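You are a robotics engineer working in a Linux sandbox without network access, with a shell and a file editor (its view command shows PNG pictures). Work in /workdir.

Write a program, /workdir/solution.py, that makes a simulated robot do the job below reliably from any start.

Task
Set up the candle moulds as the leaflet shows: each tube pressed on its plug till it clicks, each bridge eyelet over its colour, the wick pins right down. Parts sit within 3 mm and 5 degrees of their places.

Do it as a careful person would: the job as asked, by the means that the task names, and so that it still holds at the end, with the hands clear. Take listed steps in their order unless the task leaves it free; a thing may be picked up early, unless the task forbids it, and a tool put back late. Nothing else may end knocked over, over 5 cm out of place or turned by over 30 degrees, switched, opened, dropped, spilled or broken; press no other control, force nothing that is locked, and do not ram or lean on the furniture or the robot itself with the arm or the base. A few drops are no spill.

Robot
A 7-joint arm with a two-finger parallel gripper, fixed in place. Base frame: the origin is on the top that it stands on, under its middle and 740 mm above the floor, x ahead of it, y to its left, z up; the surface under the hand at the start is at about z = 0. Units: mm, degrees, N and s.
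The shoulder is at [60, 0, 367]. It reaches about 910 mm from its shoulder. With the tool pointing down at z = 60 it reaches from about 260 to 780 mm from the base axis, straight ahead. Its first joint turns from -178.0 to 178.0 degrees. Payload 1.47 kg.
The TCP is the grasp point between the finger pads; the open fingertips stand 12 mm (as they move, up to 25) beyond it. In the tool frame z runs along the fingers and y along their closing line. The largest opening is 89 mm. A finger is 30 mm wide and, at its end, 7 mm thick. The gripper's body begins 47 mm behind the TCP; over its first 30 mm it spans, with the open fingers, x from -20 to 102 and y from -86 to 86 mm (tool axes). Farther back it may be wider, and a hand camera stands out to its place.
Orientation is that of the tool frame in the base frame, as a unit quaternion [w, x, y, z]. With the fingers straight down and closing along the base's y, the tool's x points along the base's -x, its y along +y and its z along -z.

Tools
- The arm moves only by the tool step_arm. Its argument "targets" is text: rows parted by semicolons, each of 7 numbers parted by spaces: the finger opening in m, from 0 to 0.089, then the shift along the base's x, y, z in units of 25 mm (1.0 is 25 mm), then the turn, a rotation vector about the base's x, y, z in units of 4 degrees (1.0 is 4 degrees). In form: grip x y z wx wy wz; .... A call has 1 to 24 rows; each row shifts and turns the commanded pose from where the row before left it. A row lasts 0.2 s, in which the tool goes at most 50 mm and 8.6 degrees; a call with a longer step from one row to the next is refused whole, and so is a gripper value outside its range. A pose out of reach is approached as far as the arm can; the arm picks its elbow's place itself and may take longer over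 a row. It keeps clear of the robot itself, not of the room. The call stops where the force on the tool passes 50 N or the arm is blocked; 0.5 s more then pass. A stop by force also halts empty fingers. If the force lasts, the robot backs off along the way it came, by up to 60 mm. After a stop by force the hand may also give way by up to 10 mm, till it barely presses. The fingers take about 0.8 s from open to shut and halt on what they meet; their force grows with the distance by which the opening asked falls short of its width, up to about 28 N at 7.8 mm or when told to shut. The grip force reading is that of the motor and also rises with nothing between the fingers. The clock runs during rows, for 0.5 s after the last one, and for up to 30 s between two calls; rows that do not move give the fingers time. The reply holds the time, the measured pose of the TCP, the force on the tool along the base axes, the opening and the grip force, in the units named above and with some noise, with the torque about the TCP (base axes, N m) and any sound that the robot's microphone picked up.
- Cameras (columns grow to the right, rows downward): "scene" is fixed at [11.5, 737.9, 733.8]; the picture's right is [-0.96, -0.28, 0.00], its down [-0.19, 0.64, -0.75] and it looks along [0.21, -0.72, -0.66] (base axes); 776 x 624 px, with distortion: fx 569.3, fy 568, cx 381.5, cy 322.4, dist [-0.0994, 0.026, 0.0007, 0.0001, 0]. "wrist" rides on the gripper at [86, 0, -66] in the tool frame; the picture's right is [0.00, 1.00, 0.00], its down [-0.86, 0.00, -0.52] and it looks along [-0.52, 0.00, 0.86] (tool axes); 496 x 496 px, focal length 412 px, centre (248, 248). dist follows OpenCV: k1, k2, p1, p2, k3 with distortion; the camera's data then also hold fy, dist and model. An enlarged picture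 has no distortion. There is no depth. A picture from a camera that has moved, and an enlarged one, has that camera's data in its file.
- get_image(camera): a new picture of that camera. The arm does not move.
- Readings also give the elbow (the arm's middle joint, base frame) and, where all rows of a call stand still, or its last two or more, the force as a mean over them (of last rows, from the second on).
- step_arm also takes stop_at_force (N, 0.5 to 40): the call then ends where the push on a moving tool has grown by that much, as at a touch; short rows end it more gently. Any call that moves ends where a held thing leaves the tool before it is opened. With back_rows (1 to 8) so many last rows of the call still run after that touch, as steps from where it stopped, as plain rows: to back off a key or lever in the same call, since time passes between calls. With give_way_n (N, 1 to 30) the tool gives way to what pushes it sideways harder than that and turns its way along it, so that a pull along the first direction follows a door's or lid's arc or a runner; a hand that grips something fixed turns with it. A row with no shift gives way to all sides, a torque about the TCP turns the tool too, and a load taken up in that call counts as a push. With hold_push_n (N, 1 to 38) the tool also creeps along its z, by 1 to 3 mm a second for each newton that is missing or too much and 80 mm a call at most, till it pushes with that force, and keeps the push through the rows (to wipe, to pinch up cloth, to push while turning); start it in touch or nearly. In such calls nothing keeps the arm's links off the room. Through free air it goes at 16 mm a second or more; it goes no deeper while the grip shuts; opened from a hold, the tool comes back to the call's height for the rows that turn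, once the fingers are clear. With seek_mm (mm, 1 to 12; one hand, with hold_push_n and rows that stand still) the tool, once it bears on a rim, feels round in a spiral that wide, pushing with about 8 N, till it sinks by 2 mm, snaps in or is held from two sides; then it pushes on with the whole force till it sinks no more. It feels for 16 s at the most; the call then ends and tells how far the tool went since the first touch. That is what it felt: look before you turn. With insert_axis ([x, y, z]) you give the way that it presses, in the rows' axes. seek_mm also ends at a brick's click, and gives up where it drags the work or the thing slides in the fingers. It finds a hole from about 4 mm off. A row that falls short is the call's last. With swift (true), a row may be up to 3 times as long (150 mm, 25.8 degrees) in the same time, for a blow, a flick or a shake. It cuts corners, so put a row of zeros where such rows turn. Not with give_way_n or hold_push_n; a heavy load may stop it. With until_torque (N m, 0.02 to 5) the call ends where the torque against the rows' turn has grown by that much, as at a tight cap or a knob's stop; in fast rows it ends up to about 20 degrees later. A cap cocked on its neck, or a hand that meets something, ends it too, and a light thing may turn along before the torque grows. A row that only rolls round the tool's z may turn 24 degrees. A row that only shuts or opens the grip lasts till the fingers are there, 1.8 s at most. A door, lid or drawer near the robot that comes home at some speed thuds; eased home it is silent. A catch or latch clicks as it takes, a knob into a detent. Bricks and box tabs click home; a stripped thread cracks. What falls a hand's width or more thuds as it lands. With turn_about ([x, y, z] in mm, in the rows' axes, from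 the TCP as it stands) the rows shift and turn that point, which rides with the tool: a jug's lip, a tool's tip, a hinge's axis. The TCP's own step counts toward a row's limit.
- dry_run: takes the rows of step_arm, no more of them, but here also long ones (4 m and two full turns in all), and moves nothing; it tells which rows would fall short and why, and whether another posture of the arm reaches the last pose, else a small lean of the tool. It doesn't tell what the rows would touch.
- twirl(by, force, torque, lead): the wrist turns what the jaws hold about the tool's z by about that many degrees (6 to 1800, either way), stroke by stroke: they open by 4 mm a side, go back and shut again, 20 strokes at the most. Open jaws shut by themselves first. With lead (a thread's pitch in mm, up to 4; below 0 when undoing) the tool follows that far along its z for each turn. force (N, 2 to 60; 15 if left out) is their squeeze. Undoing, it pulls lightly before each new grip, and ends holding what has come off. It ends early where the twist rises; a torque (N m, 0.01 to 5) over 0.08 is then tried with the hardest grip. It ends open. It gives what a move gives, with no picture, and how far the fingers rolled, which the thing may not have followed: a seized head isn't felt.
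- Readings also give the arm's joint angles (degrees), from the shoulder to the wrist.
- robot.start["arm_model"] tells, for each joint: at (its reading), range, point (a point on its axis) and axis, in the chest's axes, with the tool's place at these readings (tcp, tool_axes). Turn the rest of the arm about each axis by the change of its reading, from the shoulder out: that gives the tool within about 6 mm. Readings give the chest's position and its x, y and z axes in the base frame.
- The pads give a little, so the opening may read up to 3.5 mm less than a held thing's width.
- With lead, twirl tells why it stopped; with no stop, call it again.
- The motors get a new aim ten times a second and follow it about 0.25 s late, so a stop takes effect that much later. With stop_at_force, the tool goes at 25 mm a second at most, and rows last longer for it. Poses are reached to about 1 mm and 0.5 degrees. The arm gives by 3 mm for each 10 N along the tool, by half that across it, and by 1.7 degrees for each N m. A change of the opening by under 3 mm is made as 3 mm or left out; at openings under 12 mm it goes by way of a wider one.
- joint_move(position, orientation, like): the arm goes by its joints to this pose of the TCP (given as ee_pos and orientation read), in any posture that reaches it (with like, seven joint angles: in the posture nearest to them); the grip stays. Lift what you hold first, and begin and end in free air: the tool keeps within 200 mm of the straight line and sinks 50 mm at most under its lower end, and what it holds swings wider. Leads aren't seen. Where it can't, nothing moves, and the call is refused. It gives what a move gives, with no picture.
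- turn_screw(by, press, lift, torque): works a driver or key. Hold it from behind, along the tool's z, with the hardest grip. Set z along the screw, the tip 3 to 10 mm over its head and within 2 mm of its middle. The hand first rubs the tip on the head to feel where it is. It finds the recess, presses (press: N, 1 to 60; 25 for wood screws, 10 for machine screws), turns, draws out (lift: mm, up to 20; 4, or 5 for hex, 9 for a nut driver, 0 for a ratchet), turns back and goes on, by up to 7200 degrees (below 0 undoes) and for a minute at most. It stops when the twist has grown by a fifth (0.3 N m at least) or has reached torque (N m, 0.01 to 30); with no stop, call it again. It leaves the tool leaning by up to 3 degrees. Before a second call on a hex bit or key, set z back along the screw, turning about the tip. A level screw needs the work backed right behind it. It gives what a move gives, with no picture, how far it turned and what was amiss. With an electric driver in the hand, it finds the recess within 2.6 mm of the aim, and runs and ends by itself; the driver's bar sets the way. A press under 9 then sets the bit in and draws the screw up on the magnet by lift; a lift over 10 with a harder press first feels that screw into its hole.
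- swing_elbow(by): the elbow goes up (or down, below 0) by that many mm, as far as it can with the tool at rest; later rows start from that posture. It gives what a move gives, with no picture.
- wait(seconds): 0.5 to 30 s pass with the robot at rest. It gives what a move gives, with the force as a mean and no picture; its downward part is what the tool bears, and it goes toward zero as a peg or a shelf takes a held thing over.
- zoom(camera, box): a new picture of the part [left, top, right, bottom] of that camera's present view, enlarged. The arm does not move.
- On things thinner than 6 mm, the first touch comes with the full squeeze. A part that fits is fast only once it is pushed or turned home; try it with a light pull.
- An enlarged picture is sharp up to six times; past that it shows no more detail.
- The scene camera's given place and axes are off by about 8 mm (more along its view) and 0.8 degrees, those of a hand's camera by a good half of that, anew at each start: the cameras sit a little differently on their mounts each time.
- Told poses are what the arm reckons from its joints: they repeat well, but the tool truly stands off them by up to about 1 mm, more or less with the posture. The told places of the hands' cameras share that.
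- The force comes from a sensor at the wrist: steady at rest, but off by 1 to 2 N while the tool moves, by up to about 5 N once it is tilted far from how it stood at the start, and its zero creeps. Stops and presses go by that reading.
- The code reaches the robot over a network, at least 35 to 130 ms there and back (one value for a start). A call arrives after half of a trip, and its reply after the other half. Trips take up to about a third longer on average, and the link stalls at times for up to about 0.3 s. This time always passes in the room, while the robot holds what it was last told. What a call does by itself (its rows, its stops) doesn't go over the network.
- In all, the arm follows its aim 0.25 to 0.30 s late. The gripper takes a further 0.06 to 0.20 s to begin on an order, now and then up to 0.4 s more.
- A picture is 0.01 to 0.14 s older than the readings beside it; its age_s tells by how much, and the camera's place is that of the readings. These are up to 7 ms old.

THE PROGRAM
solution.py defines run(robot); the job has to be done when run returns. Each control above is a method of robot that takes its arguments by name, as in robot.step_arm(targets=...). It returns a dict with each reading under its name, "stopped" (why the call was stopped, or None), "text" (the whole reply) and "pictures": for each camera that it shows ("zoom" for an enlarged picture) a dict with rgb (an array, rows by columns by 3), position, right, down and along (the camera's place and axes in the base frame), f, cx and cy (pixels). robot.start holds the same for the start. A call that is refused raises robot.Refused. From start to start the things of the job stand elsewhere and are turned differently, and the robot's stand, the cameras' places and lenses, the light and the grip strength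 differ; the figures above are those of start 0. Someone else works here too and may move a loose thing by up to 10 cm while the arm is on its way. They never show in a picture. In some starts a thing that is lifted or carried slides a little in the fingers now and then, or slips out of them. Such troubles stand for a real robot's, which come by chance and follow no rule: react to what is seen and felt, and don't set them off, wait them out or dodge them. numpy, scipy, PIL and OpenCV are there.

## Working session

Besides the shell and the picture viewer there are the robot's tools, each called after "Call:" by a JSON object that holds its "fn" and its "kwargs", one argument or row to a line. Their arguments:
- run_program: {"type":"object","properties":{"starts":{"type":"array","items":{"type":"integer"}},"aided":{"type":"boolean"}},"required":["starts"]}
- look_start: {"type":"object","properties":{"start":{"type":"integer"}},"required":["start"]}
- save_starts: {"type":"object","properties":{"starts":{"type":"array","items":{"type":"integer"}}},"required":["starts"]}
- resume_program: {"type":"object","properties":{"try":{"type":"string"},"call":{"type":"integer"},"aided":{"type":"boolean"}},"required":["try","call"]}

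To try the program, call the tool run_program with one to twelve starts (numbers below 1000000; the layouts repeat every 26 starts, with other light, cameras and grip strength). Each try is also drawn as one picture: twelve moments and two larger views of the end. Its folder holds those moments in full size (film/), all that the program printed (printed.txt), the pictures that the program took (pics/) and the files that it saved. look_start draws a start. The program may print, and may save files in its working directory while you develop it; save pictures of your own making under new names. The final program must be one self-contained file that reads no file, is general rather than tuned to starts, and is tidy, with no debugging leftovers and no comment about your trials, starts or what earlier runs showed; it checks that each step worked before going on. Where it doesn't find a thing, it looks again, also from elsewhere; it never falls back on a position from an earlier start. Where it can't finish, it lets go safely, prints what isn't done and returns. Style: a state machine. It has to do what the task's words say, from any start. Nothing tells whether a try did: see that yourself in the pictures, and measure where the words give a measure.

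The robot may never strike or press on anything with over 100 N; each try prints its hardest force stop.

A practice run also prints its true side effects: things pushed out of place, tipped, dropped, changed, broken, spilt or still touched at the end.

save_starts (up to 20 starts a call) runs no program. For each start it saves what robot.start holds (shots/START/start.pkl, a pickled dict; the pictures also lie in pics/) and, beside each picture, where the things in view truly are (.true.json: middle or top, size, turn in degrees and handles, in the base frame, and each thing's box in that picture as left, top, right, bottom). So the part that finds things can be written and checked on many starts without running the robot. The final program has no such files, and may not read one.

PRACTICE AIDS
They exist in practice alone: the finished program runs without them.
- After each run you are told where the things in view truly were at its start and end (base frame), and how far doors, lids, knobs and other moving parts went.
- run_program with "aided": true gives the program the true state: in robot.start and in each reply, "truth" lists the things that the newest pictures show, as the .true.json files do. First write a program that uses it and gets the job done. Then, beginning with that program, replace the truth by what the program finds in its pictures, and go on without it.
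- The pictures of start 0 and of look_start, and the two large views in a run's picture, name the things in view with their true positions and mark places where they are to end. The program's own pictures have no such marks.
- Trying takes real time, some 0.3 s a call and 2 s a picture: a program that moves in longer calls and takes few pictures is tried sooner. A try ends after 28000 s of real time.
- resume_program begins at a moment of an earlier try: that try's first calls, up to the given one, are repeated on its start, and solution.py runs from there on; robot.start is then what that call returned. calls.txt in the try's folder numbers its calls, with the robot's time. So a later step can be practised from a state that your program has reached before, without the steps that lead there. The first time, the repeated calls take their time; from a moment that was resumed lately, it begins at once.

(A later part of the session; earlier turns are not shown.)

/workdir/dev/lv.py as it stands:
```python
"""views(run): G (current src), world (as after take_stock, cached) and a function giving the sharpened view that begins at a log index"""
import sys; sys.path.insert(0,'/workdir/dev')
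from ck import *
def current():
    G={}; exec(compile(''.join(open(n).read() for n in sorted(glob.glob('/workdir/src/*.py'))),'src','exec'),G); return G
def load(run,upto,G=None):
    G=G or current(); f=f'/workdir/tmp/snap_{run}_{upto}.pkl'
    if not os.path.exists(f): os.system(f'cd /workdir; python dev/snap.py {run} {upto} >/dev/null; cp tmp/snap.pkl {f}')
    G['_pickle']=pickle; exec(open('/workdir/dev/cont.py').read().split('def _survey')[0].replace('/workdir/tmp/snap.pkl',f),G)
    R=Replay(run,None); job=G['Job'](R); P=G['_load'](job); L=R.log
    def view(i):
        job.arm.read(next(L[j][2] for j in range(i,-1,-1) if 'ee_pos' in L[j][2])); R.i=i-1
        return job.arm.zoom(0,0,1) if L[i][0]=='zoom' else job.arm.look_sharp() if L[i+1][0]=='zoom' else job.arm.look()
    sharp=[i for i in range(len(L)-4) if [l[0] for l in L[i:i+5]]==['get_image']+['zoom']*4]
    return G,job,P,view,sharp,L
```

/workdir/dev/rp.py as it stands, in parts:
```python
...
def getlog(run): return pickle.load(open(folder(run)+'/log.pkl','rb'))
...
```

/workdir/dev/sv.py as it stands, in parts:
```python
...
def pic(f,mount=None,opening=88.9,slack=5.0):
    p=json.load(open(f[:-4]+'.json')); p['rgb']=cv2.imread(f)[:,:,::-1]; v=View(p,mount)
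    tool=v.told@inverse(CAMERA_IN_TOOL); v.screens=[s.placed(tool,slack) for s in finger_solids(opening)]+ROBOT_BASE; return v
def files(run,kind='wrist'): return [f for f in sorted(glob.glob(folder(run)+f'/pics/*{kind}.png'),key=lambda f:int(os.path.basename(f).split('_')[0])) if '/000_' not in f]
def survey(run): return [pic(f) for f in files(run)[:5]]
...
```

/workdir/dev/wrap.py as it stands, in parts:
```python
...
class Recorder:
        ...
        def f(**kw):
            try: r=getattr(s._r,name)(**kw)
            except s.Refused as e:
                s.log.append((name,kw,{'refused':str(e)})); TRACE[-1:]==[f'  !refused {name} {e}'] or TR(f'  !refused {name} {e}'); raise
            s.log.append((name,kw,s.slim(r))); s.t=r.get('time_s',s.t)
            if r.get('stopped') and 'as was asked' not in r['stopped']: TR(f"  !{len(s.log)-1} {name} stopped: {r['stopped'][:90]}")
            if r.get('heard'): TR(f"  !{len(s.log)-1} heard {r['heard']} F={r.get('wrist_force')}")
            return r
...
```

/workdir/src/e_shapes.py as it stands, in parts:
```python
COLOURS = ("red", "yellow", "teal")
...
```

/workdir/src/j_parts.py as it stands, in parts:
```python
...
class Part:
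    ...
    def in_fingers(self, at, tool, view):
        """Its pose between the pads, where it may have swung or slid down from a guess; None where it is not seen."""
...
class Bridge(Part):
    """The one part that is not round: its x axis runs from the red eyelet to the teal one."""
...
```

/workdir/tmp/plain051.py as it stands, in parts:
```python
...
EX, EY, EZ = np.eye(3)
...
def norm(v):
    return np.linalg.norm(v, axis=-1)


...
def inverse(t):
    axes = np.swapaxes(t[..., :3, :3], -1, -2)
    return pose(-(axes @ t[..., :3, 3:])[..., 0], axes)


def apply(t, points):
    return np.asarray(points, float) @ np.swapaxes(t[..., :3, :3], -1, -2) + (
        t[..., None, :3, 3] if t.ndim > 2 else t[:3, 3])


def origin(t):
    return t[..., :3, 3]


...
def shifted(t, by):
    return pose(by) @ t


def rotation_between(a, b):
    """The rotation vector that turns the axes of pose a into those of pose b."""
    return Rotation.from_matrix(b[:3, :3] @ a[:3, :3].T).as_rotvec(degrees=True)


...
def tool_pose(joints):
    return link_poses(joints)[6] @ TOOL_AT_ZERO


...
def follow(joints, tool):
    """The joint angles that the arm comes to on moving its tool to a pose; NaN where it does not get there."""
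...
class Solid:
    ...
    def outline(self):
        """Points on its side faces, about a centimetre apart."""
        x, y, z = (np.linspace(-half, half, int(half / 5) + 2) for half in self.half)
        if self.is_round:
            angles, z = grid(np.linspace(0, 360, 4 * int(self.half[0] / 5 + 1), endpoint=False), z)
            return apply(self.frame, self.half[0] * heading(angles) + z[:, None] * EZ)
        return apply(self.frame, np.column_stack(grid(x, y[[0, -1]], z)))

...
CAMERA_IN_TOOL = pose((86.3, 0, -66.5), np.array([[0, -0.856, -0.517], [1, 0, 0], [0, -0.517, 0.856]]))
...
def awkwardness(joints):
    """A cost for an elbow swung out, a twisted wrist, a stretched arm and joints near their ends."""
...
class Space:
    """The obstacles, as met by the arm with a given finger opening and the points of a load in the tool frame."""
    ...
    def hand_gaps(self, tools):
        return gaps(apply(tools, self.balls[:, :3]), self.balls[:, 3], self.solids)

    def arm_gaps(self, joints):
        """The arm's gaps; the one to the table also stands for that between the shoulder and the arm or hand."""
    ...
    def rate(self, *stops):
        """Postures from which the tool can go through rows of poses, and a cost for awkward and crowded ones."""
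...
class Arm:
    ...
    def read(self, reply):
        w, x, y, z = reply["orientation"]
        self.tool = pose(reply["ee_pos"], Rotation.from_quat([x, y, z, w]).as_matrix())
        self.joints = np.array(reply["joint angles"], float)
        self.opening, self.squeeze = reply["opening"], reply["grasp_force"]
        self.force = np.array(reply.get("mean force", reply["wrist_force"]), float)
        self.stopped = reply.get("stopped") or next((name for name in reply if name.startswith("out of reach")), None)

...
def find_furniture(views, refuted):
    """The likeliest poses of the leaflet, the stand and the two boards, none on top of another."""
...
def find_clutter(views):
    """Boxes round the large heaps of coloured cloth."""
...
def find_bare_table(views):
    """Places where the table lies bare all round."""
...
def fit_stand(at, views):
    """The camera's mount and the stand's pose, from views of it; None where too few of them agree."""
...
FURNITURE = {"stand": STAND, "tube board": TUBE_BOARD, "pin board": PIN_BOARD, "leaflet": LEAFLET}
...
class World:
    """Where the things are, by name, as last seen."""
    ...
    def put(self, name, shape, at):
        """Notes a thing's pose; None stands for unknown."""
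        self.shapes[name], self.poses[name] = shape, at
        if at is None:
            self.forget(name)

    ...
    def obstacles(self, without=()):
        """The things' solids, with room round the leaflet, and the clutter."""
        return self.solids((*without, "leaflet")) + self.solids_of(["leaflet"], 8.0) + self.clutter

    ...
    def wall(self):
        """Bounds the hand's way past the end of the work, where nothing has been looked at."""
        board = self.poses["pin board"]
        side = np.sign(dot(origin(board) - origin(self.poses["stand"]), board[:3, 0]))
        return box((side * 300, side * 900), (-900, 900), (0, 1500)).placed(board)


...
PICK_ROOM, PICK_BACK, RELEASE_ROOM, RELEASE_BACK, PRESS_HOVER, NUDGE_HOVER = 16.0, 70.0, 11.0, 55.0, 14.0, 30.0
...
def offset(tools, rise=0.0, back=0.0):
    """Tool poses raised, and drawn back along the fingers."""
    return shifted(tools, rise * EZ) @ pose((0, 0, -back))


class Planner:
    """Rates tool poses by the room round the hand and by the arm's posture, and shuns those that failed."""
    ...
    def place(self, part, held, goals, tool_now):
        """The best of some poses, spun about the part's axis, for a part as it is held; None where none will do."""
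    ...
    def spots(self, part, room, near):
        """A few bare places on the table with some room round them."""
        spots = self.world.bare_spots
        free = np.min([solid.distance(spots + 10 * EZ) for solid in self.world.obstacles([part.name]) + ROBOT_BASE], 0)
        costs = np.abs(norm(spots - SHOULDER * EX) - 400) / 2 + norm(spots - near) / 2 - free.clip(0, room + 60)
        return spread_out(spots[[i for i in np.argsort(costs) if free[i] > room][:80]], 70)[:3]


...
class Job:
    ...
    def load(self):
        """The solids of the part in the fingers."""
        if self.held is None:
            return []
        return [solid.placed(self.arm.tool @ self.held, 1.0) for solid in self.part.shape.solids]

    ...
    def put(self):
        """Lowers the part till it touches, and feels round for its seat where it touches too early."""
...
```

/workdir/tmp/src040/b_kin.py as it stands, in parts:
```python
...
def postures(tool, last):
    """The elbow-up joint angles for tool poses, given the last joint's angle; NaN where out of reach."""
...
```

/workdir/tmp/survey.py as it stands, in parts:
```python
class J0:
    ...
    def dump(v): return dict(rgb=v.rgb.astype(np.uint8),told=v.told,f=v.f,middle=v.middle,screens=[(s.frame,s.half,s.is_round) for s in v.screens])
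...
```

```bash
cd /workdir && grep -n "^class \|^def " src/j_parts.py && sed -n '/^class Part/,/^class Plug/p' src/j_parts.py && sed -n '/^class Bridge/,/^class Pin/p' src/j_parts.py
```

```text
5:def in_pixels(view, size):
10:def light_spots(view, radius):
18:def thin_things(view, width):
24:def colour_mask(view, colour):
43:def square(view, size):
48:def blobs(view, colour, smallest, largest, known):
63:def painted_side(radius, low, high):
70:def painted_end(inner, outer, middle, normal):
77:def painted_drum(radius, low, high):
82:def seen_paint(paint, poses, view):
88:def evidence(shape, at, views, blockers, tolerance):
98:def grasps(width, tilts, anchors, insets, offsets, face, wanted):
114:def axis_points(low, high):
118:class Part:
256:class Plug(Part):
270:class Tube(Part):
288:class Pin(Part):
358:class Bridge(Part):
class Part:
    """A loose part that is round about its z axis.

    home is its place in the stand's frame. On its way there it may first touch at the height entry above it,
    and it is in once it is no higher than slack; drops are the heights from which it may be let go.
    sway is how far a guess at its tilt may be off, play how far its place may be, and touch the force with which
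    it is set down.
    """

    spins = np.arange(0, 360, 15.0)
    sway, play, touch, drops = 5.0, 2.2, 5.0, (0.0,)

    def __init__(self, name, colour, shape, paints, width, length, home):
        self.name, self.colour, self.shape, self.paints = name, colour, shape, paints
        self.width, self.length, self.home = width, length, pose(home)
        self.outline = np.vstack([solid.outline() for solid in shape.solids])

    def __eq__(self, other):
        return isinstance(other, Part) and self.name == other.name

    def __hash__(self):
        return hash(self.name)

    def held_across(self, width, height, axis):
        """The same part with other grasps: turned square about an axis at a height where it has another width."""
        other, (angle, inset, side) = copy.copy(self), grid((90, -90), (2.5, 3.5), (-11, 0, 11))
        pads = pose(np.outer(side, EX) + np.outer(inset - finger_reach(width), EZ))
        other.width = width
        other.grasps = pose(height * EZ) @ turn(axis, angle) @ pads, 36 - 5 * inset + np.abs(side) / 6
        return other

    def makeshifts(self):
        """Ways of holding it that serve to take it away from something that it lies against."""
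        return [self.held_across(self.length, self.length / 2, EX)]

    def middle(self, at):
        return origin(at) + z_axis(at) * self.length / 2

    def apart(self, a, b):
        """How far two poses differ: the shift of the middle and the turn."""
        return np.array([norm(self.middle(a) - self.middle(b)), angle_between(z_axis(a), z_axis(b))])

    def resting(self, axes):
        """Poses with these z axes, centred over the origin, that touch the floor at height zero."""
        poses = np.array([along((0, 0, 0), axis) @ pose((0, 0, -self.length / 2)) for axis in axes])
        return shifted(poses, -apply(poses, self.outline)[..., 2].min(1)[:, None] * EZ)

    def lying(self, step):
        return self.resting(heading(np.arange(0, 360, step)))

    def leaning(self, slopes, step):
        return self.resting([EZ + slope * side for slope in slopes for side in heading(np.arange(0, 360, step))])

    def rests(self):
        """The ways in which it may be found."""
        return np.concatenate([self.resting([EZ, -EZ]), self.lying(7.5), self.leaning((0.17, 0.36), 30)])

    def parkings(self):
        """The ways in which it can be set aside, the better first."""
        return [self.resting([EZ]), self.lying(45)]

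    def colour_share(self, poses, views, blockers=()):
        """For each pose, how much of what should be coloured is; a half where none of it shows."""
        right, total = np.full(len(poses), 4.0), 8.0
        for view, (colour, paint) in itertools.product(views, self.paints.items()):
            points, areas = seen_paint(paint, poses, view)
            areas = areas * view.shows(points, blockers) / view.f ** 2 * 1e5
            right = right + dot(areas, sample(colour_mask(view, colour), view.project(points)))
            total = total + areas.sum(1)
        return right / total

    def covering(self, view, mask, middle, floor):
        """Resting poses whose coloured faces would cover a blob."""
        paint, = self.paints.values()
        poses = shifted(self.rests(), floor * EZ + view.at_height(middle, floor + 20) * [1, 1, 0])
        for _ in range(2):
            points, areas = seen_paint(paint, poses, view)
            centres = (points * areas[..., None]).sum(1) / areas.sum(1)[:, None].clip(1e-6)
            poses = shifted(poses, view.at_height(middle, centres[:, 2]) - centres)
        points, areas = seen_paint(paint, poses, view)
        areas = areas * view.shows(points)
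        both = dot(areas, sample(mask, view.project(points)))
        overlaps = both / (areas.sum(1) + mask.sum() - both)
        return poses[overlaps > max(0.25, 0.6 * overlaps.max())]

    def patches(self, view, world):
        """The blobs in a view that may belong to it."""
        colour, = self.paints
        return blobs(view, colour, self.width, 3 * self.width ** 2, world.coloured(colour, self.name))

    def hints(self, view, world):
        """Places at which a view from afar may show it."""
        return [view.at_height(middle, 25) for _, middle in self.patches(view, world)]

    def guesses(self, views, world):
        return [at for view in views for mask, middle in self.patches(view, world)
                for floor in world.floors(view, middle) for at in self.covering(view, mask, middle, floor)]

    def fit(self, at, views, shift, tilt, blockers=(), reaches=(6.0, 2.5)):
        frame = pose(self.middle(at), at[:3, :3])
        return fit(self.shape, at, views, [shift] * 3 + [tilt, tilt, 0], frame, blockers, reaches)

    def confirm(self, at, views, shift, tilt, blockers):
        """The pose near a guess at which the views show it; None where they do not."""
        fits = [self.fit(at, views, shift, tilt, blockers)]
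        if fits[0][1] < 0.8:
            fits.append(self.fit(at, views, shift + 2.5, 1.5 * tilt, blockers, (12, 6, 2.5)))
        at, agreement = max(fits, key=lambda found: found[1])
        coloured = self.colour_share(at[None], views, blockers)[0]
        return at if agreement > np.interp(coloured, (0.05, 0.1, 0.3), (0.87, 0.73, 0.58)) else None

    def in_fingers(self, at, tool, view):
        """Its pose between the pads, where it may have swung or slid down from a guess; None where it is not seen."""
        def slid(down):
            return fit(self.shape, shifted(at, -down * EZ), [view], (6, 0.4, 6, 0.7, 14, 0.5), pads, (), (18, 8, 2.5))

        pads = tool @ pose((finger_reach(self.width) - 8) * EZ)
        near, far = fit(self.shape, at, [view], (2, 0.4, 2, 0.7, 3, 0.5), pads, (), (5, 2.5)), slid(0)
        seen, agreement = far if far[1] > near[1] + 0.02 else near
        if agreement < 0.58:
            seen, agreement = max(map(slid, (12, 24, 36, 48)), key=lambda found: found[1])
        return seen if agreement > 0.58 else None

    def recognise(self, views, world):
        """The pose that the views bear out best; None where there is none."""
        blockers, poses = world.solids([self.name]), np.array(self.guesses(views, world))
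        if len(poses) == 0:
            return None
        shares = self.colour_share(poses, views, blockers)
        poses = poses[[i for i in np.argsort(-shares)[:140] if shares[i] > 0.2]]
        tried = []
        for at in sorted(poses, key=lambda at: -evidence(self.shape, at, views, blockers, 1.5)):
            if len(tried) < 7 and all((self.apart(at, other) > (6, 4 * self.sway)).any() for other in tried):
                tried.append(at)
        found = [at for at in (self.confirm(at, views, 3.5, self.sway, blockers) for at in tried) if at is not None]
        return max(found, key=lambda at: evidence(self.shape, at, views, blockers, 0.4), default=None)


class Plug(Part):
class Bridge(Part):
    """The one part that is not round: its x axis runs from the red eyelet to the teal one."""

    spins = np.zeros(1)
    play, entry, slack, hover = 1.3, POST_TOP - POST_SHOULDER, 3.5, 40.0

    def __init__(self):
        paints = {c: painted_end(4.6, 7.2, np.array([SEAT_X[c], 0, BRIDGE_THICKNESS]), EZ) for c in COLOURS}
        super().__init__("bridge", None, BRIDGE, paints, 20.0, BRIDGE_THICKNESS, (0, 0, POST_SHOULDER))
        x, z = grid(np.arange(-129, 130, 2), np.arange(1, 10, 2))
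        tools, costs = grasps(self.width, np.arange(-45, 46, 15), [(x, 0, 5) for x in range(-96, 97, 12)],
                              (3.5, 7), [0], np.column_stack([x, 0 * x, z]), 50)
        self.grasps = np.concatenate([tools, turn(EZ, 180) @ tools]), np.tile(costs, 2)

    def apart(self, a, b):
        return np.array([norm(self.middle(a) - self.middle(b)), norm(rotation_between(a, b))])

    def parkings(self):
        return [turn(EZ, np.arange(0, 360, 30))]

    def makeshifts(self):
        return []

    def patches(self, view, world):
        return [blob for c in COLOURS for blob in blobs(view, c, 25, 400, world.coloured(c, self.name))]

    def guesses(self, views, world):
        """Poses, level from side to side, that put two eyelets on blobs of their colours."""
        found, heights = [], np.arange(BRIDGE_THICKNESS, POST_TOP + 14, 4)
        for view in views:
            rays = [(SEAT_X[c], view.at_height(middle, heights)) for c in COLOURS
                    for _, middle in blobs(view, c, 25, 400, world.coloured(c, self.name))]
            for (x_a, a), (x_b, b) in itertools.combinations(rays, 2):
                spans = b - a[:, None]
                fitting = (np.abs(norm(spans) - (x_b - x_a)) < 2.5) & (np.abs(spans[..., 2]) < 0.5 * (x_b - x_a))
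                for i, j in np.argwhere(fitting):
                    slope = turn(EY, angle_between(spans[i, j], EZ) - 90)
                    found.append(flat(*a[i], bearing(spans[i, j])) @ slope @ pose((-x_a, 0, -BRIDGE_THICKNESS)))
        return found

    def fit(self, at, views, shift, tilt, blockers=(), reaches=(6.0, 2.5)):
        frame = pose(self.middle(at), at[:3, :3])
        return fit(self.shape, at, views, [shift] * 3 + [tilt, tilt / 4, tilt / 4], frame, blockers, reaches)
```

```bash
cd /workdir && tail -42 runs/051_start1016/calls.txt | tr '\n' ';'; echo; ls runs/051_start1016/pics/*.png | sort -t/ -k4 -n | tail -6; python - <<'E'
import cv2,glob,os,numpy as np
fs=sorted(glob.glob('/workdir/runs/051_start1016/pics/*.png'),key=lambda f:int(os.path.basename(f).split('_')[0]))[-3:]
cv2.imwrite('/workdir/tmp/a.png',np.hstack([cv2.resize(cv2.imread(f),(420,420)) for f in fs]))
E
```

```text
495 755.4 s step_arm;496 756.3 s joint_move;497 758.8 s step_arm;498 760.4 s step_arm;499 761.5 s joint_move;500 763.3 s step_arm;501 765.2 s step_arm;502 767.0 s step_arm;503 768.0 s joint_move;504 769.9 s step_arm;505 773.5 s step_arm;506 775.1 s wait;507 776.2 s step_arm;508 777.4 s step_arm;509 778.7 s step_arm;510 778.8 s get_image;511 779.0 s get_image;512 779.0 s zoom;513 779.1 s zoom;514 779.2 s zoom;515 779.3 s zoom;516 781.0 s wait;517 782.2 s step_arm;518 783.3 s wait;519 784.5 s step_arm;520 785.6 s wait;521 786.8 s step_arm;522 787.9 s wait;523 789.1 s step_arm;524 790.2 s wait;525 791.3 s step_arm;526 792.4 s wait;527 793.6 s step_arm;528 794.7 s wait;529 795.9 s step_arm;530 797.0 s wait;531 798.2 s step_arm;532 803.6 s step_arm;533 804.9 s step_arm;534 806.3 s step_arm;535 809.4 s step_arm;536 810.9 s step_arm;
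runs/051_start1016/pics/557_wrist.png
runs/051_start1016/pics/558_wrist.png
runs/051_start1016/pics/559_zoom.png
runs/051_start1016/pics/560_zoom.png
runs/051_start1016/pics/561_zoom.png
runs/051_start1016/pics/562_zoom.png
```

View /workdir/tmp/a.png

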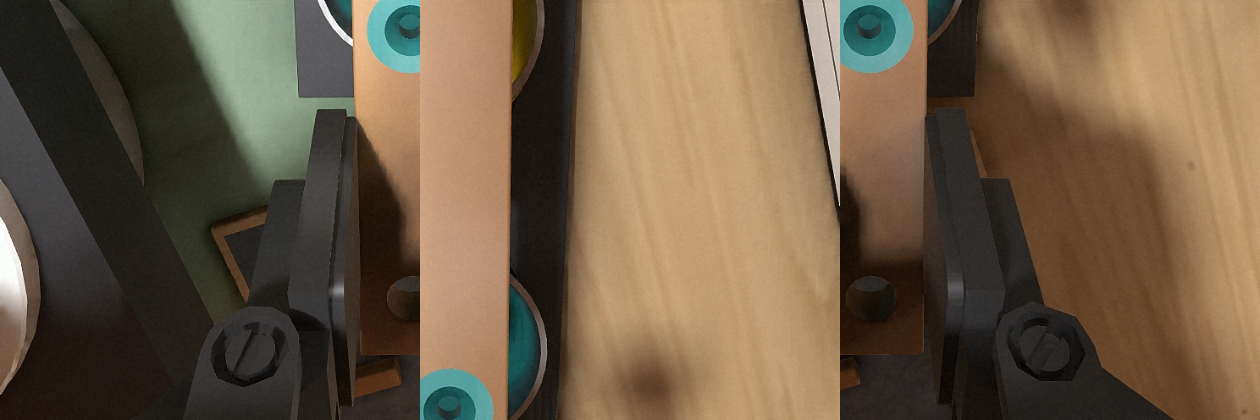

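```bash
cd /workdir && sed -n 98,116p src/j_parts.py; sed -n '/^class Plug/,/^class Pin/p' src/j_parts.py; grep -n "^POST\|^SEAT\|^STAND_TOP\|^TUBE_\|^BRIDGE_" src/e_shapes.py; cat > tmp/br.py <<'E'
import sys; sys.path.insert(0,'dev')
from sv import *
run='051_start1016'; d=f'/workdir/runs/{run}/pics/'
views=survey(run); f=find_furniture(views,[]); W=World()
for n,s in FURNITURE.items(): W.put(n,s,f[s])
W.clutter=find_clutter(views)+[W.wall()]; W.bare_spots=find_bare_table(views)
mount,W.poses['stand']=fit_stand(W.poses['stand'],[pic(x) for x in files(run)[5:9]])
for c in COLOURS:
    for k in (Plug,Tube):
        p=k(c); W.put(p.name,p.shape,W.poses['stand']@p.home)
B=Bridge(); v=pic(d+'558_wrist.png',mount,17.0,0); T=v.told@inverse(CAMERA_IN_TOOL)
home=W.poses['stand']@B.home; at=shifted(home,40*EZ)
seen=B.in_fingers(at,T,v)
print('slid',np.round(apply(inverse(at),origin(seen)),1),np.round(rotation_between(at,seen),1))
held=inverse(T)@seen; tool=home@inverse(held)
print('tool in stand',np.round(origin(inverse(W.poses['stand'])@tool),1),np.round((inverse(W.poses['stand'])@tool)[:3,:3].T,2).tolist())
P=Planner(W); solids=W.obstacles([B.name])
for w in (B.width,B.width+RELEASE_ROOM):
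  for rise,back in ((1.5,0),(1.5,25),(1.5,55),(20,0),(40,0)):
    g=Space(solids,w).hand_gaps(offset(tool[None],rise,back))[0]; print(w,rise,back,g.argmin(),round(g.min(),1))
sp=Space(solids,B.width)
for stops in ([(40,0)],[(0,0)],[(0,55)],[(40,0),(0,0),(0,55)]): 
    q,c=sp.rate(*(offset(tool[None],*s) for s in stops)); print(stops,np.round(q),c)
print(P.place(B,held,home[None],T) is not None)
print('spots',P.spots(B,norm(B.outline[:,:2]).max()+20,origin(T)))
pickle.dump((W.poses,W.bare_spots,T,held,home),open('tmp/br.pkl','wb'))
E
python tmp/br.py 2>&1 | head -30
```

```text
def grasps(width, tilts, anchors, insets, offsets, face, wanted):
    """Tool poses in a part's frame that close along its y axis, and a cost for each.

    An anchor on the part lies on the pad, at an inset from its tip and an offset from its middle.
    face holds points at which the pads can touch; the wanted number of them should lie on the pad.
    """
    tip = finger_reach(width)
    tools = np.array([pose(anchor) @ turn(EY, 180 + tilt) @ pose((offset, 0, inset - tip))
                      for tilt, anchor, inset, offset in itertools.product(tilts, anchors, insets, offsets)])
    local = apply(inverse(tools), face)
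    touching = ((np.abs(local[..., 0]) < 13.5) & (local[..., 2] < tip) & (local[..., 2] > tip - 30)).sum(1)
    costs = (2 * np.maximum(1, wanted / touching.clip(1)) ** 2 + np.abs(local.mean(1)[:, 0]) / 6
             + angle_between(z_axis(tools), -EZ).clip(0, 30) / 10)
    return tools[touching > 0.5 * wanted], costs[touching > 0.5 * wanted]


def axis_points(low, high):
    return np.arange(low + 0.25, high, 0.5)[:, None] * EZ

class Plug(Part):
    sway, entry, slack, hover = 8.0, STAND_TOP - SEAT_FLOOR, 2.8, 40.0

    def __init__(self, colour):
        radius = TUBE_RADIUS[colour] + 1.5
        super().__init__(f"{colour} plug", colour, PLUG[colour], {colour: painted_drum(radius - 0.5, 0, 18)},
                         2 * radius, PLUG_HEIGHT, (SEAT_X[colour], 0, SEAT_FLOOR))
        self.grasps = grasps(self.width, np.arange(-165, 181, 15), [10.4 * EZ], (3.5, 6.5), (-9, 0, 9),
                             axis_points(0, FLANGE_TOP), 14)

    def rests(self):
        return np.concatenate([self.resting([EZ, -EZ]), self.lying(22.5), self.leaning([0.42], 45)])


class Tube(Part):
    entry, slack, hover = PLUG_HEIGHT - FLANGE_TOP, 4.0, 40.0

    def __init__(self, colour):
        radius = TUBE_RADIUS[colour]
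        super().__init__(f"{colour} tube", colour, TUBE[colour], {colour: painted_side(radius + 0.3, *BAND)},
                         2 * radius, TUBE_LENGTH, (SEAT_X[colour], 0, SEAT_FLOOR + FLANGE_TOP))
        self.grasps = grasps(self.width, np.arange(-165, 181, 15), [z * EZ for z in (25, 35, 45, 55)], (4.5, 9, 14),
                             [0], axis_points(0, TUBE_LENGTH), 52)

    def may_roll_off(self, at, board):
        """Whether it lies on the board so near the edge that it would go over if it rolled a little."""
        at = inverse(board) @ at
        roll = (0.2 * self.width + 4) * unit(np.cross(EZ, z_axis(at)))
        over = (np.abs(self.middle(at) + [roll, -roll])[:, :2] > TUBE_BOARD.solids[0].half[:2]).any()
        return abs(at[2, 2]) < 0.07 and self.middle(at)[2] > self.width / 2 + BOARD_TOP / 2 and over


class Pin(Part):
3:TUBE_RADIUS = dict(zip(COLOURS, (16.0, 20.0, 24.0)))
4:SEAT_X = dict(zip(COLOURS, (-70.0, -6.0, 66.0)))
5:STAND_TOP, SEAT_FLOOR, POST_X, POST_SHOULDER, POST_TOP = 25.0, 20.0, 118.0, 108.0, 124.0
7:BRIDGE_THICKNESS, PIN_NECK, PIN_HEAD, PIN_LENGTH, HEAD_RADIUS = 10.0, 92.0, 101.0, 110.0, 7.5
65:TUBE_BOARD = board_shape(180, 230)
slid [-0.  -1.  -6.4] [-3.1  1.1  0.3]
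tool in stand [102.   -0.  134.7] [[-0.95, -0.0, 0.31], [-0.0, 1.0, 0.0], [-0.31, 0.0, -0.95]]
20.0 1.5 0 9 7.4
20.0 1.5 25 10 12.1
20.0 1.5 55 10 38.4
20.0 20 0 10 11.5
20.0 40 0 10 26.4
31.0 1.5 0 29 11.3
31.0 1.5 25 10 16.1
31.0 1.5 55 5 35.6
31.0 20 0 10 15.8
31.0 40 0 10 29.0
[(40, 0)] [[ -58.   -8.   17.  162. -147.  -38.   40.]] [6.84]
[(0, 0)] [[ -64.    2.   22.  163. -143.  -28.   32.]] [6.14]
[(0, 55)] [[ -58.  -10.   14.  160. -151.  -41.   40.]] [7.56]
[(40, 0), (0, 0), (0, 55)] [[ nan  nan  nan 176.  nan  nan  nan]] [inf]
False
spots [array([ -60., -330.,    0.]), array([-60., 390.,   0.]), array([-300., -180.,    0.])]
```

```bash
cd /workdir && sed -n '/^def postures/,$p' src/b_kin.py | head -90; cat >> tmp/br.py <<'E'
A=np.arange(-160,161,8.)
for s in [(40,0),(0,0),(0,55)]:
    o=postures(offset(tool[None],*s)[:,None],A)[0]; a=awkwardness(o); ok=np.isfinite(a)
    g=sp.arm_gaps(o[ok]); print(s,[(int(x),round(float(c)),int(h.argmin()),round(float(h.min()),1)) for x,c,h in zip(A[ok],a[ok],g)])
E
python tmp/br.py 2>&1 | tail -3 | cut -c1-900
```

```text
def postures(tool, last):
    """The elbow-up joint angles for tool poses, given the last joint's angle; NaN where out of reach."""
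    last = np.asarray(last, float)
    c, s = np.cos(np.radians(last))[..., None], np.sin(np.radians(last))[..., None]
    z6 = z_axis(tool) + 0 * c
    x6 = -c * tool[..., :3, 0] + s * tool[..., :3, 1]
    y6 = np.cross(z6, x6)
    span = origin(tool) - 246.8 * z6 + 76 * x6 - SHOULDER
    length = norm(span)
    upper, lower = np.array([52.5, 293.0]), np.array([-77.5, 342.5])
    with np.errstate(invalid="ignore", divide="ignore"):
        bend = np.arccos((length ** 2 - upper @ upper - lower @ lower) / (2 * norm(upper) * norm(lower)))
        q4 = bend + np.arctan2(*upper) - np.arctan2(*lower)
        span_x = upper[0] * np.cos(q4) - upper[1] * np.sin(q4) + lower[0]
        span_z = upper[0] * np.sin(q4) + upper[1] * np.cos(q4) + lower[1]
        a, b = dot(span, x6), dot(span, z6)
        swing = np.arccos(span_z / np.hypot(a, b))
        both = []
        for phase in (np.arctan2(a, b) + swing, np.arctan2(a, b) - swing):
            z4 = np.sin(phase)[..., None] * x6 + np.cos(phase)[..., None] * z6
            x4 = (span - span_z[..., None] * z4) / span_x[..., None]
            y4 = np.cross(z4, x4)
            z3 = np.cos(q4)[..., None] * z4 - np.sin(q4)[..., None] * x4
            side = np.cross(EZ, z3)
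            side = unit(side * np.where(dot(side, y4) < 0, -1, 1)[..., None])
            ahead = np.cross(side, EZ)
            q1 = np.arctan2(ahead[..., 1], ahead[..., 0])
            q2 = np.arctan2(dot(z3, ahead), z3[..., 2])
            q3 = np.arctan2(dot(np.cross(side, y4), z3), dot(side, y4))
            q5 = np.arctan2(-dot(y6, x4), dot(y6, y4))
            joints = np.degrees(np.stack([q1, q2, q3, q4, q5, -phase, np.radians(last) + 0 * q1], -1))
            joints[..., 5] = wrap(joints[..., 5])
            both.append((joints, y4[..., 0] * -span[..., 1] + y4[..., 1] * span[..., 0]))
    return np.where((both[0][1] > both[1][1])[..., None], both[0][0], both[1][0])


def follow(joints, tool):
    """The joint angles that the arm comes to on moving its tool to a pose; NaN where it does not get there."""
    for _ in range(40):
        poses = np.concatenate([tool_pose(joints + np.vstack([np.zeros(7), 0.01 * np.eye(7)])), [tool]])
        turns = Rotation.from_matrix(poses[1:, :3, :3] @ poses[0, :3, :3].T).as_rotvec(degrees=True)
        changes = np.hstack([origin(poses[1:]) - origin(poses[0]), 4 * turns])
        if norm(changes[7]) < 0.3:
            return joints
        slopes = changes[:7] / 0.01
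        step = slopes @ np.linalg.solve(slopes.T @ slopes + 0.1 * np.eye(6), changes[7])
        joints = joints + step * min(1, 8 / np.abs(step).max())
    return joints * np.nan


def joint_margin(joints):
    return np.nan_to_num(np.minimum(joints - JOINT_LOW, JOINT_HIGH - joints).min(-1), nan=-99)

(40, 0) [(16, 11, 0, -24.7), (24, 8, 0, -18.3), (32, 7, 0, -0.9), (40, 7, 0, 35.9), (48, 8, 0, 60.0), (56, 11, 0, 60.0), (64, 14, 0, 60.0), (72, 20, 0, 60.0), (96, 25, 0, 60.0)]
(0, 0) [(8, 11, 0, -17.6), (16, 10, 0, 60.0), (24, 8, 0, 60.0), (32, 6, 0, 34.7), (40, 10, 0, -18.6), (48, 13, 0, -23.0), (56, 16, 0, -23.9), (64, 20, 0, -24.2)]
(0, 55) [(16, 11, 0, -24.7), (24, 8, 0, -16.1), (32, 7, 0, 5.0), (40, 8, 0, 43.0), (48, 9, 0, 60.0), (56, 12, 0, 60.0), (64, 16, 0, 60.0), (96, 23, 0, 60.0)]
```

```bash
cd /workdir; sed -n '/def convey/,/def rest/p' src/h_arm.py | head -50; grep -n "GENTLE_STEP\b.*=\|LIFT_STEP.*=" src/*.py | head -3; python - <<'E' | head -40
import json,glob,os
fs=sorted(glob.glob('/workdir/runs/051_start1018/pics/*wrist.json'),key=lambda f:int(os.path.basename(f).split('_')[0]))
calls=[l.split() for l in open('/workdir/runs/051_start1018/calls.txt') if 'get_image' in l]
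for f,c in zip(fs[1:],calls):
    p=json.load(open(f))
    if 600<float(c[1])<830: print(c[0],c[1],os.path.basename(f)[:4],[round(x) for x in p['position']],[round(x,2) for x in p['along']])
E
```

```text
    def convey(self, goal):
        """Goes to a posture slowly, by the way that the joints would take."""
        for joints in np.linspace(self.joints, goal, int(np.abs(goal - self.joints).max() / 12) + 2)[1:]:
            way = follow(self.joints, tool_pose(joints))
            if joint_margin(way) > 3 and np.abs(way - joints).max() < 12:
                self.glide(tool_pose(joints), GENTLE_STEP)
            if np.abs(self.joints - joints).max() > 4:
                self.travel(joints)

    def rest(self, seconds):
src/h_arm.py:5:WIDE_OPEN, GENTLE_STEP, LIFT_STEP = 89.0, 12.0, 2.5
467 645.0 509_ [497, 156, 214] [-0.25, -0.65, -0.72]
526 733.0 570_ [665, 165, 322] [-0.58, -0.21, -0.79]
534 738.9 578_ [381, 269, 322] [0.31, -0.54, -0.79]
542 745.8 587_ [445, -97, 323] [0.11, 0.61, -0.79]
552 755.6 597_ [704, 130, 309] [-0.31, 0.53, -0.79]
559 760.6 604_ [480, 515, 309] [0.31, -0.53, -0.79]
567 768.4 612_ [384, 248, 310] [0.58, 0.21, -0.79]
576 778.5 621_ [466, 172, 621] [-0.48, 0.33, -0.81]
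583 782.3 629_ [551, 98, 620] [-0.25, 0.28, -0.92]
590 786.6 636_ [560, 0, 620] [-0.11, 0.0, -0.99]
597 791.2 643_ [550, -97, 621] [-0.25, -0.29, -0.92]
604 794.9 650_ [466, -172, 621] [-0.48, -0.34, -0.81]
611 799.4 657_ [326, -474, 309] [-0.62, -0.0, -0.79]
619 807.4 665_ [142, -255, 309] [-0.11, -0.6, -0.79]
630 819.6 676_ [-8, -281, 309] [0.31, -0.53, -0.79]
```

```bash
cd /workdir && awk '$1>=455 && $1<=527' runs/051_start1018/calls.txt | grep -v zoom | awk '{printf "%s %s %s; ",$1,$2,$4}'; echo; python - <<'E' | head -40
import json,glob,os,cv2,numpy as np
fs=sorted(glob.glob('/workdir/runs/051_start1018/pics/*.png'),key=lambda f:int(os.path.basename(f).split('_')[0]))
ims=[]
for f in fs:
    n=int(os.path.basename(f).split('_')[0])
    if 515<n<571:
        p=json.load(open(f[:-4]+'.json')); print(n,[round(x) for x in p['position']],[round(x,2) for x in p['along']])
        im=cv2.resize(cv2.imread(f),(330,330)); cv2.putText(im,str(n),(5,20),0,0.7,(255,255,0),2); ims.append(im)
cv2.imwrite('/workdir/tmp/a.png',np.hstack(ims[-4:]))
E
grep -l "left the tool" runs/0[345]*/trace.txt | head -30
```

```text
455 631.2 joint_move; 456 632.4 step_arm; 457 633.7 step_arm; 458 634.6 joint_move; 459 635.8 step_arm; 460 637.3 step_arm; 461 638.2 joint_move; 462 639.6 step_arm; 463 641.1 step_arm; 464 642.7 wait; 465 643.7 step_arm; 466 644.9 step_arm; 467 645.0 get_image; 469 646.6 step_arm; 470 647.9 step_arm; 471 649.1 step_arm; 472 650.3 step_arm; 473 651.7 step_arm; 474 653.0 step_arm; 475 654.2 step_arm; 476 656.8 step_arm; 477 658.4 step_arm; 478 660.5 step_arm; 480 662.4 step_arm; 481 665.0 joint_move; 482 667.3 joint_move; 483 668.6 step_arm; 484 670.1 wait; 485 671.2 step_arm; 486 672.4 step_arm; 487 673.6 step_arm; 488 674.9 step_arm; 489 676.1 step_arm; 490 677.2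 wait; 491 678.6 step_arm; 492 680.0 step_arm; 493 681.5 step_arm; 494 682.9 step_arm; 495 684.3 step_arm; 496 685.8 step_arm; 497 687.2 step_arm; 498 688.6 step_arm; 499 690.0 step_arm; 500 692.0 step_arm; 501 693.7 step_arm; 502 694.7 step_arm; 503 695.9 step_arm; 505 698.2 joint_move; 506 699.9 joint_move; 507 701.5 wait; 508 702.5 step_arm; 509 704.1 step_arm; 511 705.6 step_arm; 512 709.2 step_arm; 513 710.2 step_arm; 514 711.5 step_arm; 515 712.7 step_arm; 516 713.9 step_arm; 517 715.7 step_arm; 518 719.8 step_arm; 519 720.9 wait; 520 722.5 step_arm; 521 725.6 step_arm; 522 727.5 step_arm; 523 729.4 step_arm; 524 731.3 joint_move; 525 732.9 wait; 526 733.0 get_image; 
521 [518, 214, 183] [-0.26, -0.69, -0.67]
547 [551, 145, 232] [-0.45, -0.26, -0.86]
554 [622, 445, 154] [-0.18, -0.7, -0.69]
570 [665, 165, 322] [-0.58, -0.21, -0.79]
runs/032_start2/trace.txt
runs/034_start13/trace.txt
runs/034_start14/trace.txt
runs/034_start23/trace.txt
runs/034_start7/trace.txt
runs/035_start21/trace.txt
runs/035_start24/trace.txt
runs/035_start25/trace.txt
runs/035_start8/trace.txt
runs/036_start0/trace.txt
runs/036_start22/trace.txt
runs/036_start4/trace.txt
runs/036_start6/trace.txt
runs/036_start9/trace.txt
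runs/037_start10/trace.txt
runs/037_start12/trace.txt
runs/038_start10/trace.txt
runs/038_start12/trace.txt
runs/038_start15/trace.txt
runs/038_start30/trace.txt
runs/039_start17/trace.txt
runs/039_start18/trace.txt
runs/039_start19/trace.txt
runs/039_start20/trace.txt
runs/039_start31/trace.txt
runs/040_start54/trace.txt
runs/040_start55/trace.txt
runs/040_start68/trace.txt
runs/040_start74/trace.txt
runs/042_start55/trace.txt
```

View /workdir/tmp/a.png

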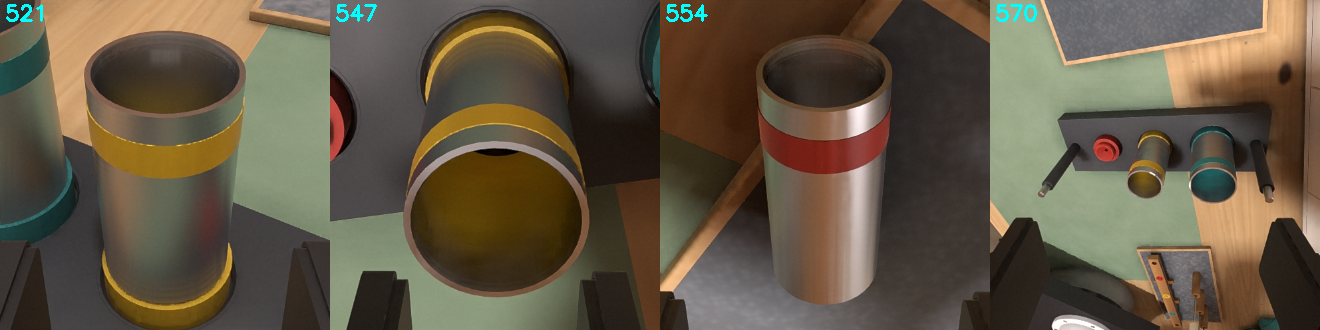

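```bash
cd /workdir; cat > dev/drops.py <<'E'
"""all drops in traced aided runs"""
import sys,glob,re; sys.path.insert(0,'/workdir/dev')
from rp import *
N={'red tube':'slim mould tube','yellow tub':'middle mould tube','teal tube':'stout mould tube','bridge':'pin bridge','red plug':'red mould plug','yellow plu':'yellow mould plug','teal plug':'teal mould plug'}
for f in sorted(glob.glob('/workdir/runs/0[3-9]*/trace.txt')):
    run=f.split('/')[-2]
    if run[:3]<'034' or run[:3] in('037','041','042','043','044','045') or run[:3]<(sys.argv[1:]or['0'])[0]: continue
    ls=open(f).read().split('\n'); L=None
    for i,l in enumerate(ls):
        if 'TROUBLE' in l and ('left the tool' in l or 'slipped' in l):
            L=L or getlog(run); m=re.match(r'(\d+) \S+ (\w+) (.{1,10})',l); nm=next((v for k,v in N.items() if m[3].startswith(k)),'wick pin')
            c=int(m[1]); 
            while 'left the tool' not in (L[c][2].get('stopped') or '') and c<int(m[1])+60: c+=1
            seq=[(j,t) for j,(n,k,r) in enumerate(L) for t in r.get('truth',[]) if t['name']==nm]
            a=[t for j,t in seq if j>c+6 and L[j][0]=='get_image'][:3]; p=np.array(L[c][2]['ee_pos'])
            print(run,m[2],nm[:14],'tcp z',int(p[2]),'went',[(int(np.hypot(*(np.array(t['centre'])-p)[:2])),int(t['centre'][2])) for t in a] if nm!='wick pin' else '')
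E
python dev/drops.py | head -50
```

```text
034_start14 carry red mould plug tcp z 82 went [(3, 11), (3, 11), (3, 11)]
034_start7 carry pin bridge tcp z 181 went [(19, 21), (19, 21), (19, 21)]
035_start8 carry slim mould tub tcp z 95 went [(89, 24), (89, 24), (89, 24)]
036_start22 carry slim mould tub tcp z 76 went [(24, 24), (24, 24), (24, 24)]
036_start4 carry pin bridge tcp z 125 went [(90, 21), (90, 21), (90, 21)]
038_start12 take teal mould plu tcp z 59 went [(0, 19), (0, 19), (0, 19)]
038_start12 carry teal mould plu tcp z 92 went [(7, 24), (7, 24), (7, 24)]
039_start19 take pin bridge tcp z 73 went [(97, 13), (97, 13), (97, 13)]
039_start31 take wick pin tcp z 158 went 
040_start55 carry wick pin tcp z 214 went 
046_start82 take teal mould plu tcp z 55 went [(0, 19), (0, 19), (0, 19)]
046_start82 carry pin bridge tcp z 188 went [(89, 21), (89, 21), (89, 21)]
052_start1007 carry stout mould tu tcp z 161 went [(66, 32), (66, 32), (66, 32)]
052_start1007 carry middle mould t tcp z 117 went [(120, 20), (120, 20), (120, 20)]
052_start1007 carry middle mould t tcp z 86 went [(15, 20), (15, 20), (15, 20)]
```

```bash
cd /workdir && python - <<'E' | cut -c1-260 | head -50
import sys; sys.path.insert(0,'dev')
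from rp import *
L=getlog('052_start1015')
for i in [*range(244,252),*range(288,303)]:
    n,k,r=L[i]
    print(i,n,{a:(b if a!='targets' else str(b).count(';')+1) for a,b in k.items() if a not in('position','orientation','like','box')},r.get('ee_pos'),r.get('wrist_force'),[round(x) for x in r.get('joint angles',[])],(r.get('stopped') or '')[:110])
E
sed -n '/def step/,/def convey/p' src/h_arm.py | head -90
```

```text
244 zoom {'camera': 'wrist'} None None [] 
245 step_arm {'targets': 3} [201.1, -7.7, 109.9] [0.1, 0.0, -0.4] [89, -23, -70, 173, 124, -27, -77] 
246 step_arm {'targets': 3} [199.9, -8.4, 109.6] [0.0, -0.1, -0.5] [87, -24, -69, 173, 124, -27, -77] 
247 step_arm {'targets': 3} [200.3, -7.5, 109.6] [-0.1, -0.2, -0.2] [88, -23, -70, 173, 124, -27, -77] 
248 step_arm {'targets': 15, 'stop_at_force': 5} [200.3, -7.5, 64.8] [-0.2, 0.3, -0.4] [177, -10, -170, 165, 160, -5, -123] 
249 wait {'seconds': 0.5} [200.5, -7.7, 64.3] [0.1, -0.1, -0.2] [176, -10, -169, 165, 160, -5, -123] 
250 step_arm {'targets': 8, 'stop_at_force': 12} [200.9, -7.9, 99.9] [0.3, -0.3, -0.2] [140, -1, -142, 165, 176, -14, -148] 
251 step_arm {'targets': 22} [392.1, -18.4, 248.6] [0.1, 0.0, -0.3] [113, -24, -101, 122, 151, -56, -122] 
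288 zoom {'camera': 'wrist'} None None [] 
289 step_arm {'targets': 3} [209.1, -7.9, 109.7] [0.3, -0.1, -0.2] [91, -21, -74, 170, 127, -26, -112] 
290 step_arm {'targets': 15, 'stop_at_force': 5} [209.5, -8.4, 43.7] [0.2, -0.1, -0.3] [176, -18, -176, 160, 171, -2, -171] 
291 step_arm {'targets': 2} [209.5, -8.4, 43.8] [0.2, -0.2, -0.3] [176, -18, -176, 160, 171, -2, -171] 
292 step_arm {'targets': 3} [209.5, -8.4, 43.8] [0.2, -0.1, -0.3] [176, -18, -176, 160, 171, -2, -171] 
293 wait {'seconds': 0.5} [209.5, -8.4, 43.8] [0.2, -0.1, -0.4] [176, -18, -176, 160, 171, -2, -171] 
294 step_arm {'targets': 8, 'stop_at_force': 12} [210.6, -8.8, 99.3] [0.2, -0.2, -0.3] [141, -4, -143, 162, 174, -15, -176] 
295 step_arm {'targets': 19} [394.3, -18.8, 200.0] [0.0, -0.2, -0.2] [125, -25, -116, 124, 150, -49, -153] 
296 step_arm {'targets': 3} [394.3, -18.8, 200.0] [0.0, -0.1, -0.3] [125, -25, -116, 124, 150, -49, -153] 
297 step_arm {'targets': 3} [394.4, -19.0, 229.7] [0.4, -0.2, -0.6] [117, -26, -105, 123, 149, -54, -151] 
298 joint_move {} [572.6, -7.8, 334.2] [0.1, -1.1, -0.1] [83, -29, -70, 134, 98, -17, -112] 
299 joint_move {} [507.4, 146.2, 406.0] [-0.2, -0.9, -0.6] [46, -29, -34, 145, 53, 24, -78] 
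300 joint_move {} [304.2, 67.7, 251.9] [0.2, 0.1, -0.4] [12, -30, 1, 156, 4, 64, -40] 
301 wait {'seconds': 1.0} [304.4, 68.0, 252.0] [0.2, 0.1, -0.3] [12, -30, 1, 156, 4, 64, -40] 
302 get_image {'camera': 'wrist'} None None [] 
```

```bash
cd /workdir && cat > tmp/fo.py <<'E'
import sys; sys.path.insert(0,'dev')
from sv import *
rows=[]
for f in sorted(glob.glob('/workdir/runs/0[3-9]*/log.pkl')):
    run=f.split('/')[-2]
    if run[:3]<'034' or run[:3] in('037','041','042','043','044','045'): continue
    L=getlog(run); q=None
    for i,(n,k,r) in enumerate(L):
        if 'joint angles' not in r: continue
        q1=np.array(r['joint angles'],float)
        if n=='step_arm' and q is not None and max(q[3],q1[3])>150 and np.abs(q1-q).max()>2:
            p=follow(q,tool_pose(q1)); g=Space([],r['opening']).arm_gaps(np.array([q,p]))[:,0].min()
            rows.append((run,i,np.abs(p-q1).max(),max(q[3],p[3]),g,q))
        q=q1
pickle.dump(rows,open('tmp/fo.pkl','wb'))
d=np.array([r[2] for r in rows]); e=np.array([r[3] for r in rows]); tw=np.array([abs(r[5][4]) for r in rows])
for lo in range(150,200,5):
    for nm,m in(('plain',tw<70),('twisted',tw>=70)):
        s=m&(e>=lo)&(e<lo+5)
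        if s.any(): print(lo,nm,s.sum(),np.round(np.percentile(d[s],[50,90,100]),1))
for r in sorted(rows,key=lambda r:-r[2])[:8]: print(r[0],r[1],round(r[2]),round(r[3]),round(r[4]),np.round(r[5]))
E
python tmp/fo.py 2>&1 | head -40; sed -n '/^class Arm/,/def convey/p' src/h_arm.py
```

```text
150 plain 499 [0.3 1.  6.7]
150 twisted 30 [0.3 1.6 6.2]
155 plain 570 [ 0.2  0.8 20.9]
155 twisted 51 [0.6 1.9 5.5]
160 plain 698 [  0.2   0.9 127.1]
160 twisted 45 [ 0.5  3.8 39.2]
165 plain 711 [ 0.2  1.2 17.7]
165 twisted 22 [ 0.3 14.1 92.1]
170 plain 613 [ 0.2  1.  20. ]
170 twisted 11 [nan nan nan]
175 plain 547 [ 0.2  1.8 92.9]
180 plain 5 [ 8.9  9.9 10.2]
040_start74 528 93 179 43 [  71.  -20.  -42.  178.  -55.    7. -157.]
040_start53 466 92 166 60 [ 175.  -10. -164.  166.  150.   -5. -169.]
040_start53 423 89 169 60 [ 175.   -9. -159.  169.  138.   -4.  -92.]
039_start31 298 35 179 60 [ 28.  -8. -18. 179. -16.   9.  70.]
039_start31 278 22 178 57 [ 51.  14.   2. 175.   1.  -9.  37.]
039_start31 301 18 180 38 [ 10.  10.  12. 176.  18.  -6.  48.]
039_start31 272 17 178 32 [ 38. -16.  23. 178.  22.  18.  25.]
039_start19 562 16 169 60 [-80.  -7. -35. 169. -12.  17.  32.]
class Arm:
    """Moves the robot and keeps its last readings."""

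    def __init__(self, robot):
        self.robot = robot
        self.mount, self.calibrated = np.eye(4), False
        self.sounds = ""
        self.read(robot.start)
        self.aim, self.grip = self.tool, min(self.opening, WIDE_OPEN)

    def read(self, reply):
        w, x, y, z = reply["orientation"]
        self.tool = pose(reply["ee_pos"], Rotation.from_quat([x, y, z, w]).as_matrix())
        self.joints = np.array(reply["joint angles"], float)
        self.opening, self.squeeze = reply["opening"], reply["grasp_force"]
        self.force = np.array(reply.get("mean force", reply["wrist_force"]), float)
        self.stopped = reply.get("stopped") or next((name for name in reply if name.startswith("out of reach")), None)

    def call(self, name, **arguments):
        try:
            reply = getattr(self.robot, name)(**arguments)
        except self.robot.Refused as refusal:
            raise Trouble(f"{name} was refused: {refusal}") from refusal
        self.sounds += str(reply.get("heard", ""))
        return reply

    def rows(self, target, step, still):
        shift, rotation = origin(target) - origin(self.aim), rotation_between(self.aim, target)
        count = int(np.ceil(max(norm(shift) / step, norm(rotation) / 6) - 1e-3))
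        steps = [np.append(shift / 25, rotation / 4) / max(count, 1)] * count + [np.zeros(6)] * still
        return [" ".join(f"{value:.5f}" for value in (self.grip / 1000, *row)) for row in steps or [np.zeros(6)]]

    def line(self, target, step=20.0, still=1, **options):
        """Moves the tool straight to a pose; tells whether it got there without a stop."""
        rows, start = self.rows(target, step, still), self.aim
        for first in range(0, len(rows), 24):
            self.read(self.call("step_arm", targets=";".join(rows[first:first + 24]), **options))
            if self.stopped:
                way = origin(target) - origin(start)
                share = dot(origin(self.tool) - origin(start), way) / max(dot(way, way), 1e-9)
                self.aim = blend(start, target, share) if "row's line" in self.stopped else self.tool
                return False
        self.aim = target
        return True

    def shift(self, by, **options):
        return self.line(shifted(self.aim, by), **options)

        self.grip = float(np.clip(opening, 0, WIDE_OPEN))
        self.line(self.aim, still=3)

    def glide(self, target, step=25.0):
        if not self.line(target, step):
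            raise Trouble(f"the arm stopped on its way: {self.stopped}")

    def travel(self, goal, halvings=3):
        """Goes to a posture in legs that stay near the straight line, and halves those that are refused."""
        start = self.joints
        legs = int(np.abs((goal - start) / LONGEST_LEG).max()) + 1
        for joints in np.linspace(start, goal, legs + 1)[1:]:
            target = tool_pose(joints)
            x, y, z, w = Rotation.from_matrix(target[:3, :3]).as_quat().tolist()
            try:
                reply = self.call("joint_move", position=origin(target).tolist(), orientation=[w, x, y, z],
                                  like=joints.tolist())
            except Trouble:
                if halvings == 0:
                    raise
                self.travel((self.joints + joints) / 2, halvings - 1)
                self.travel(joints, halvings - 1)
                continue
            self.read(reply)
            self.aim = self.tool if self.stopped else target
            if self.stopped:
                raise Trouble(f"the arm stopped on its way: {self.stopped}")

    def convey(self, goal):
```

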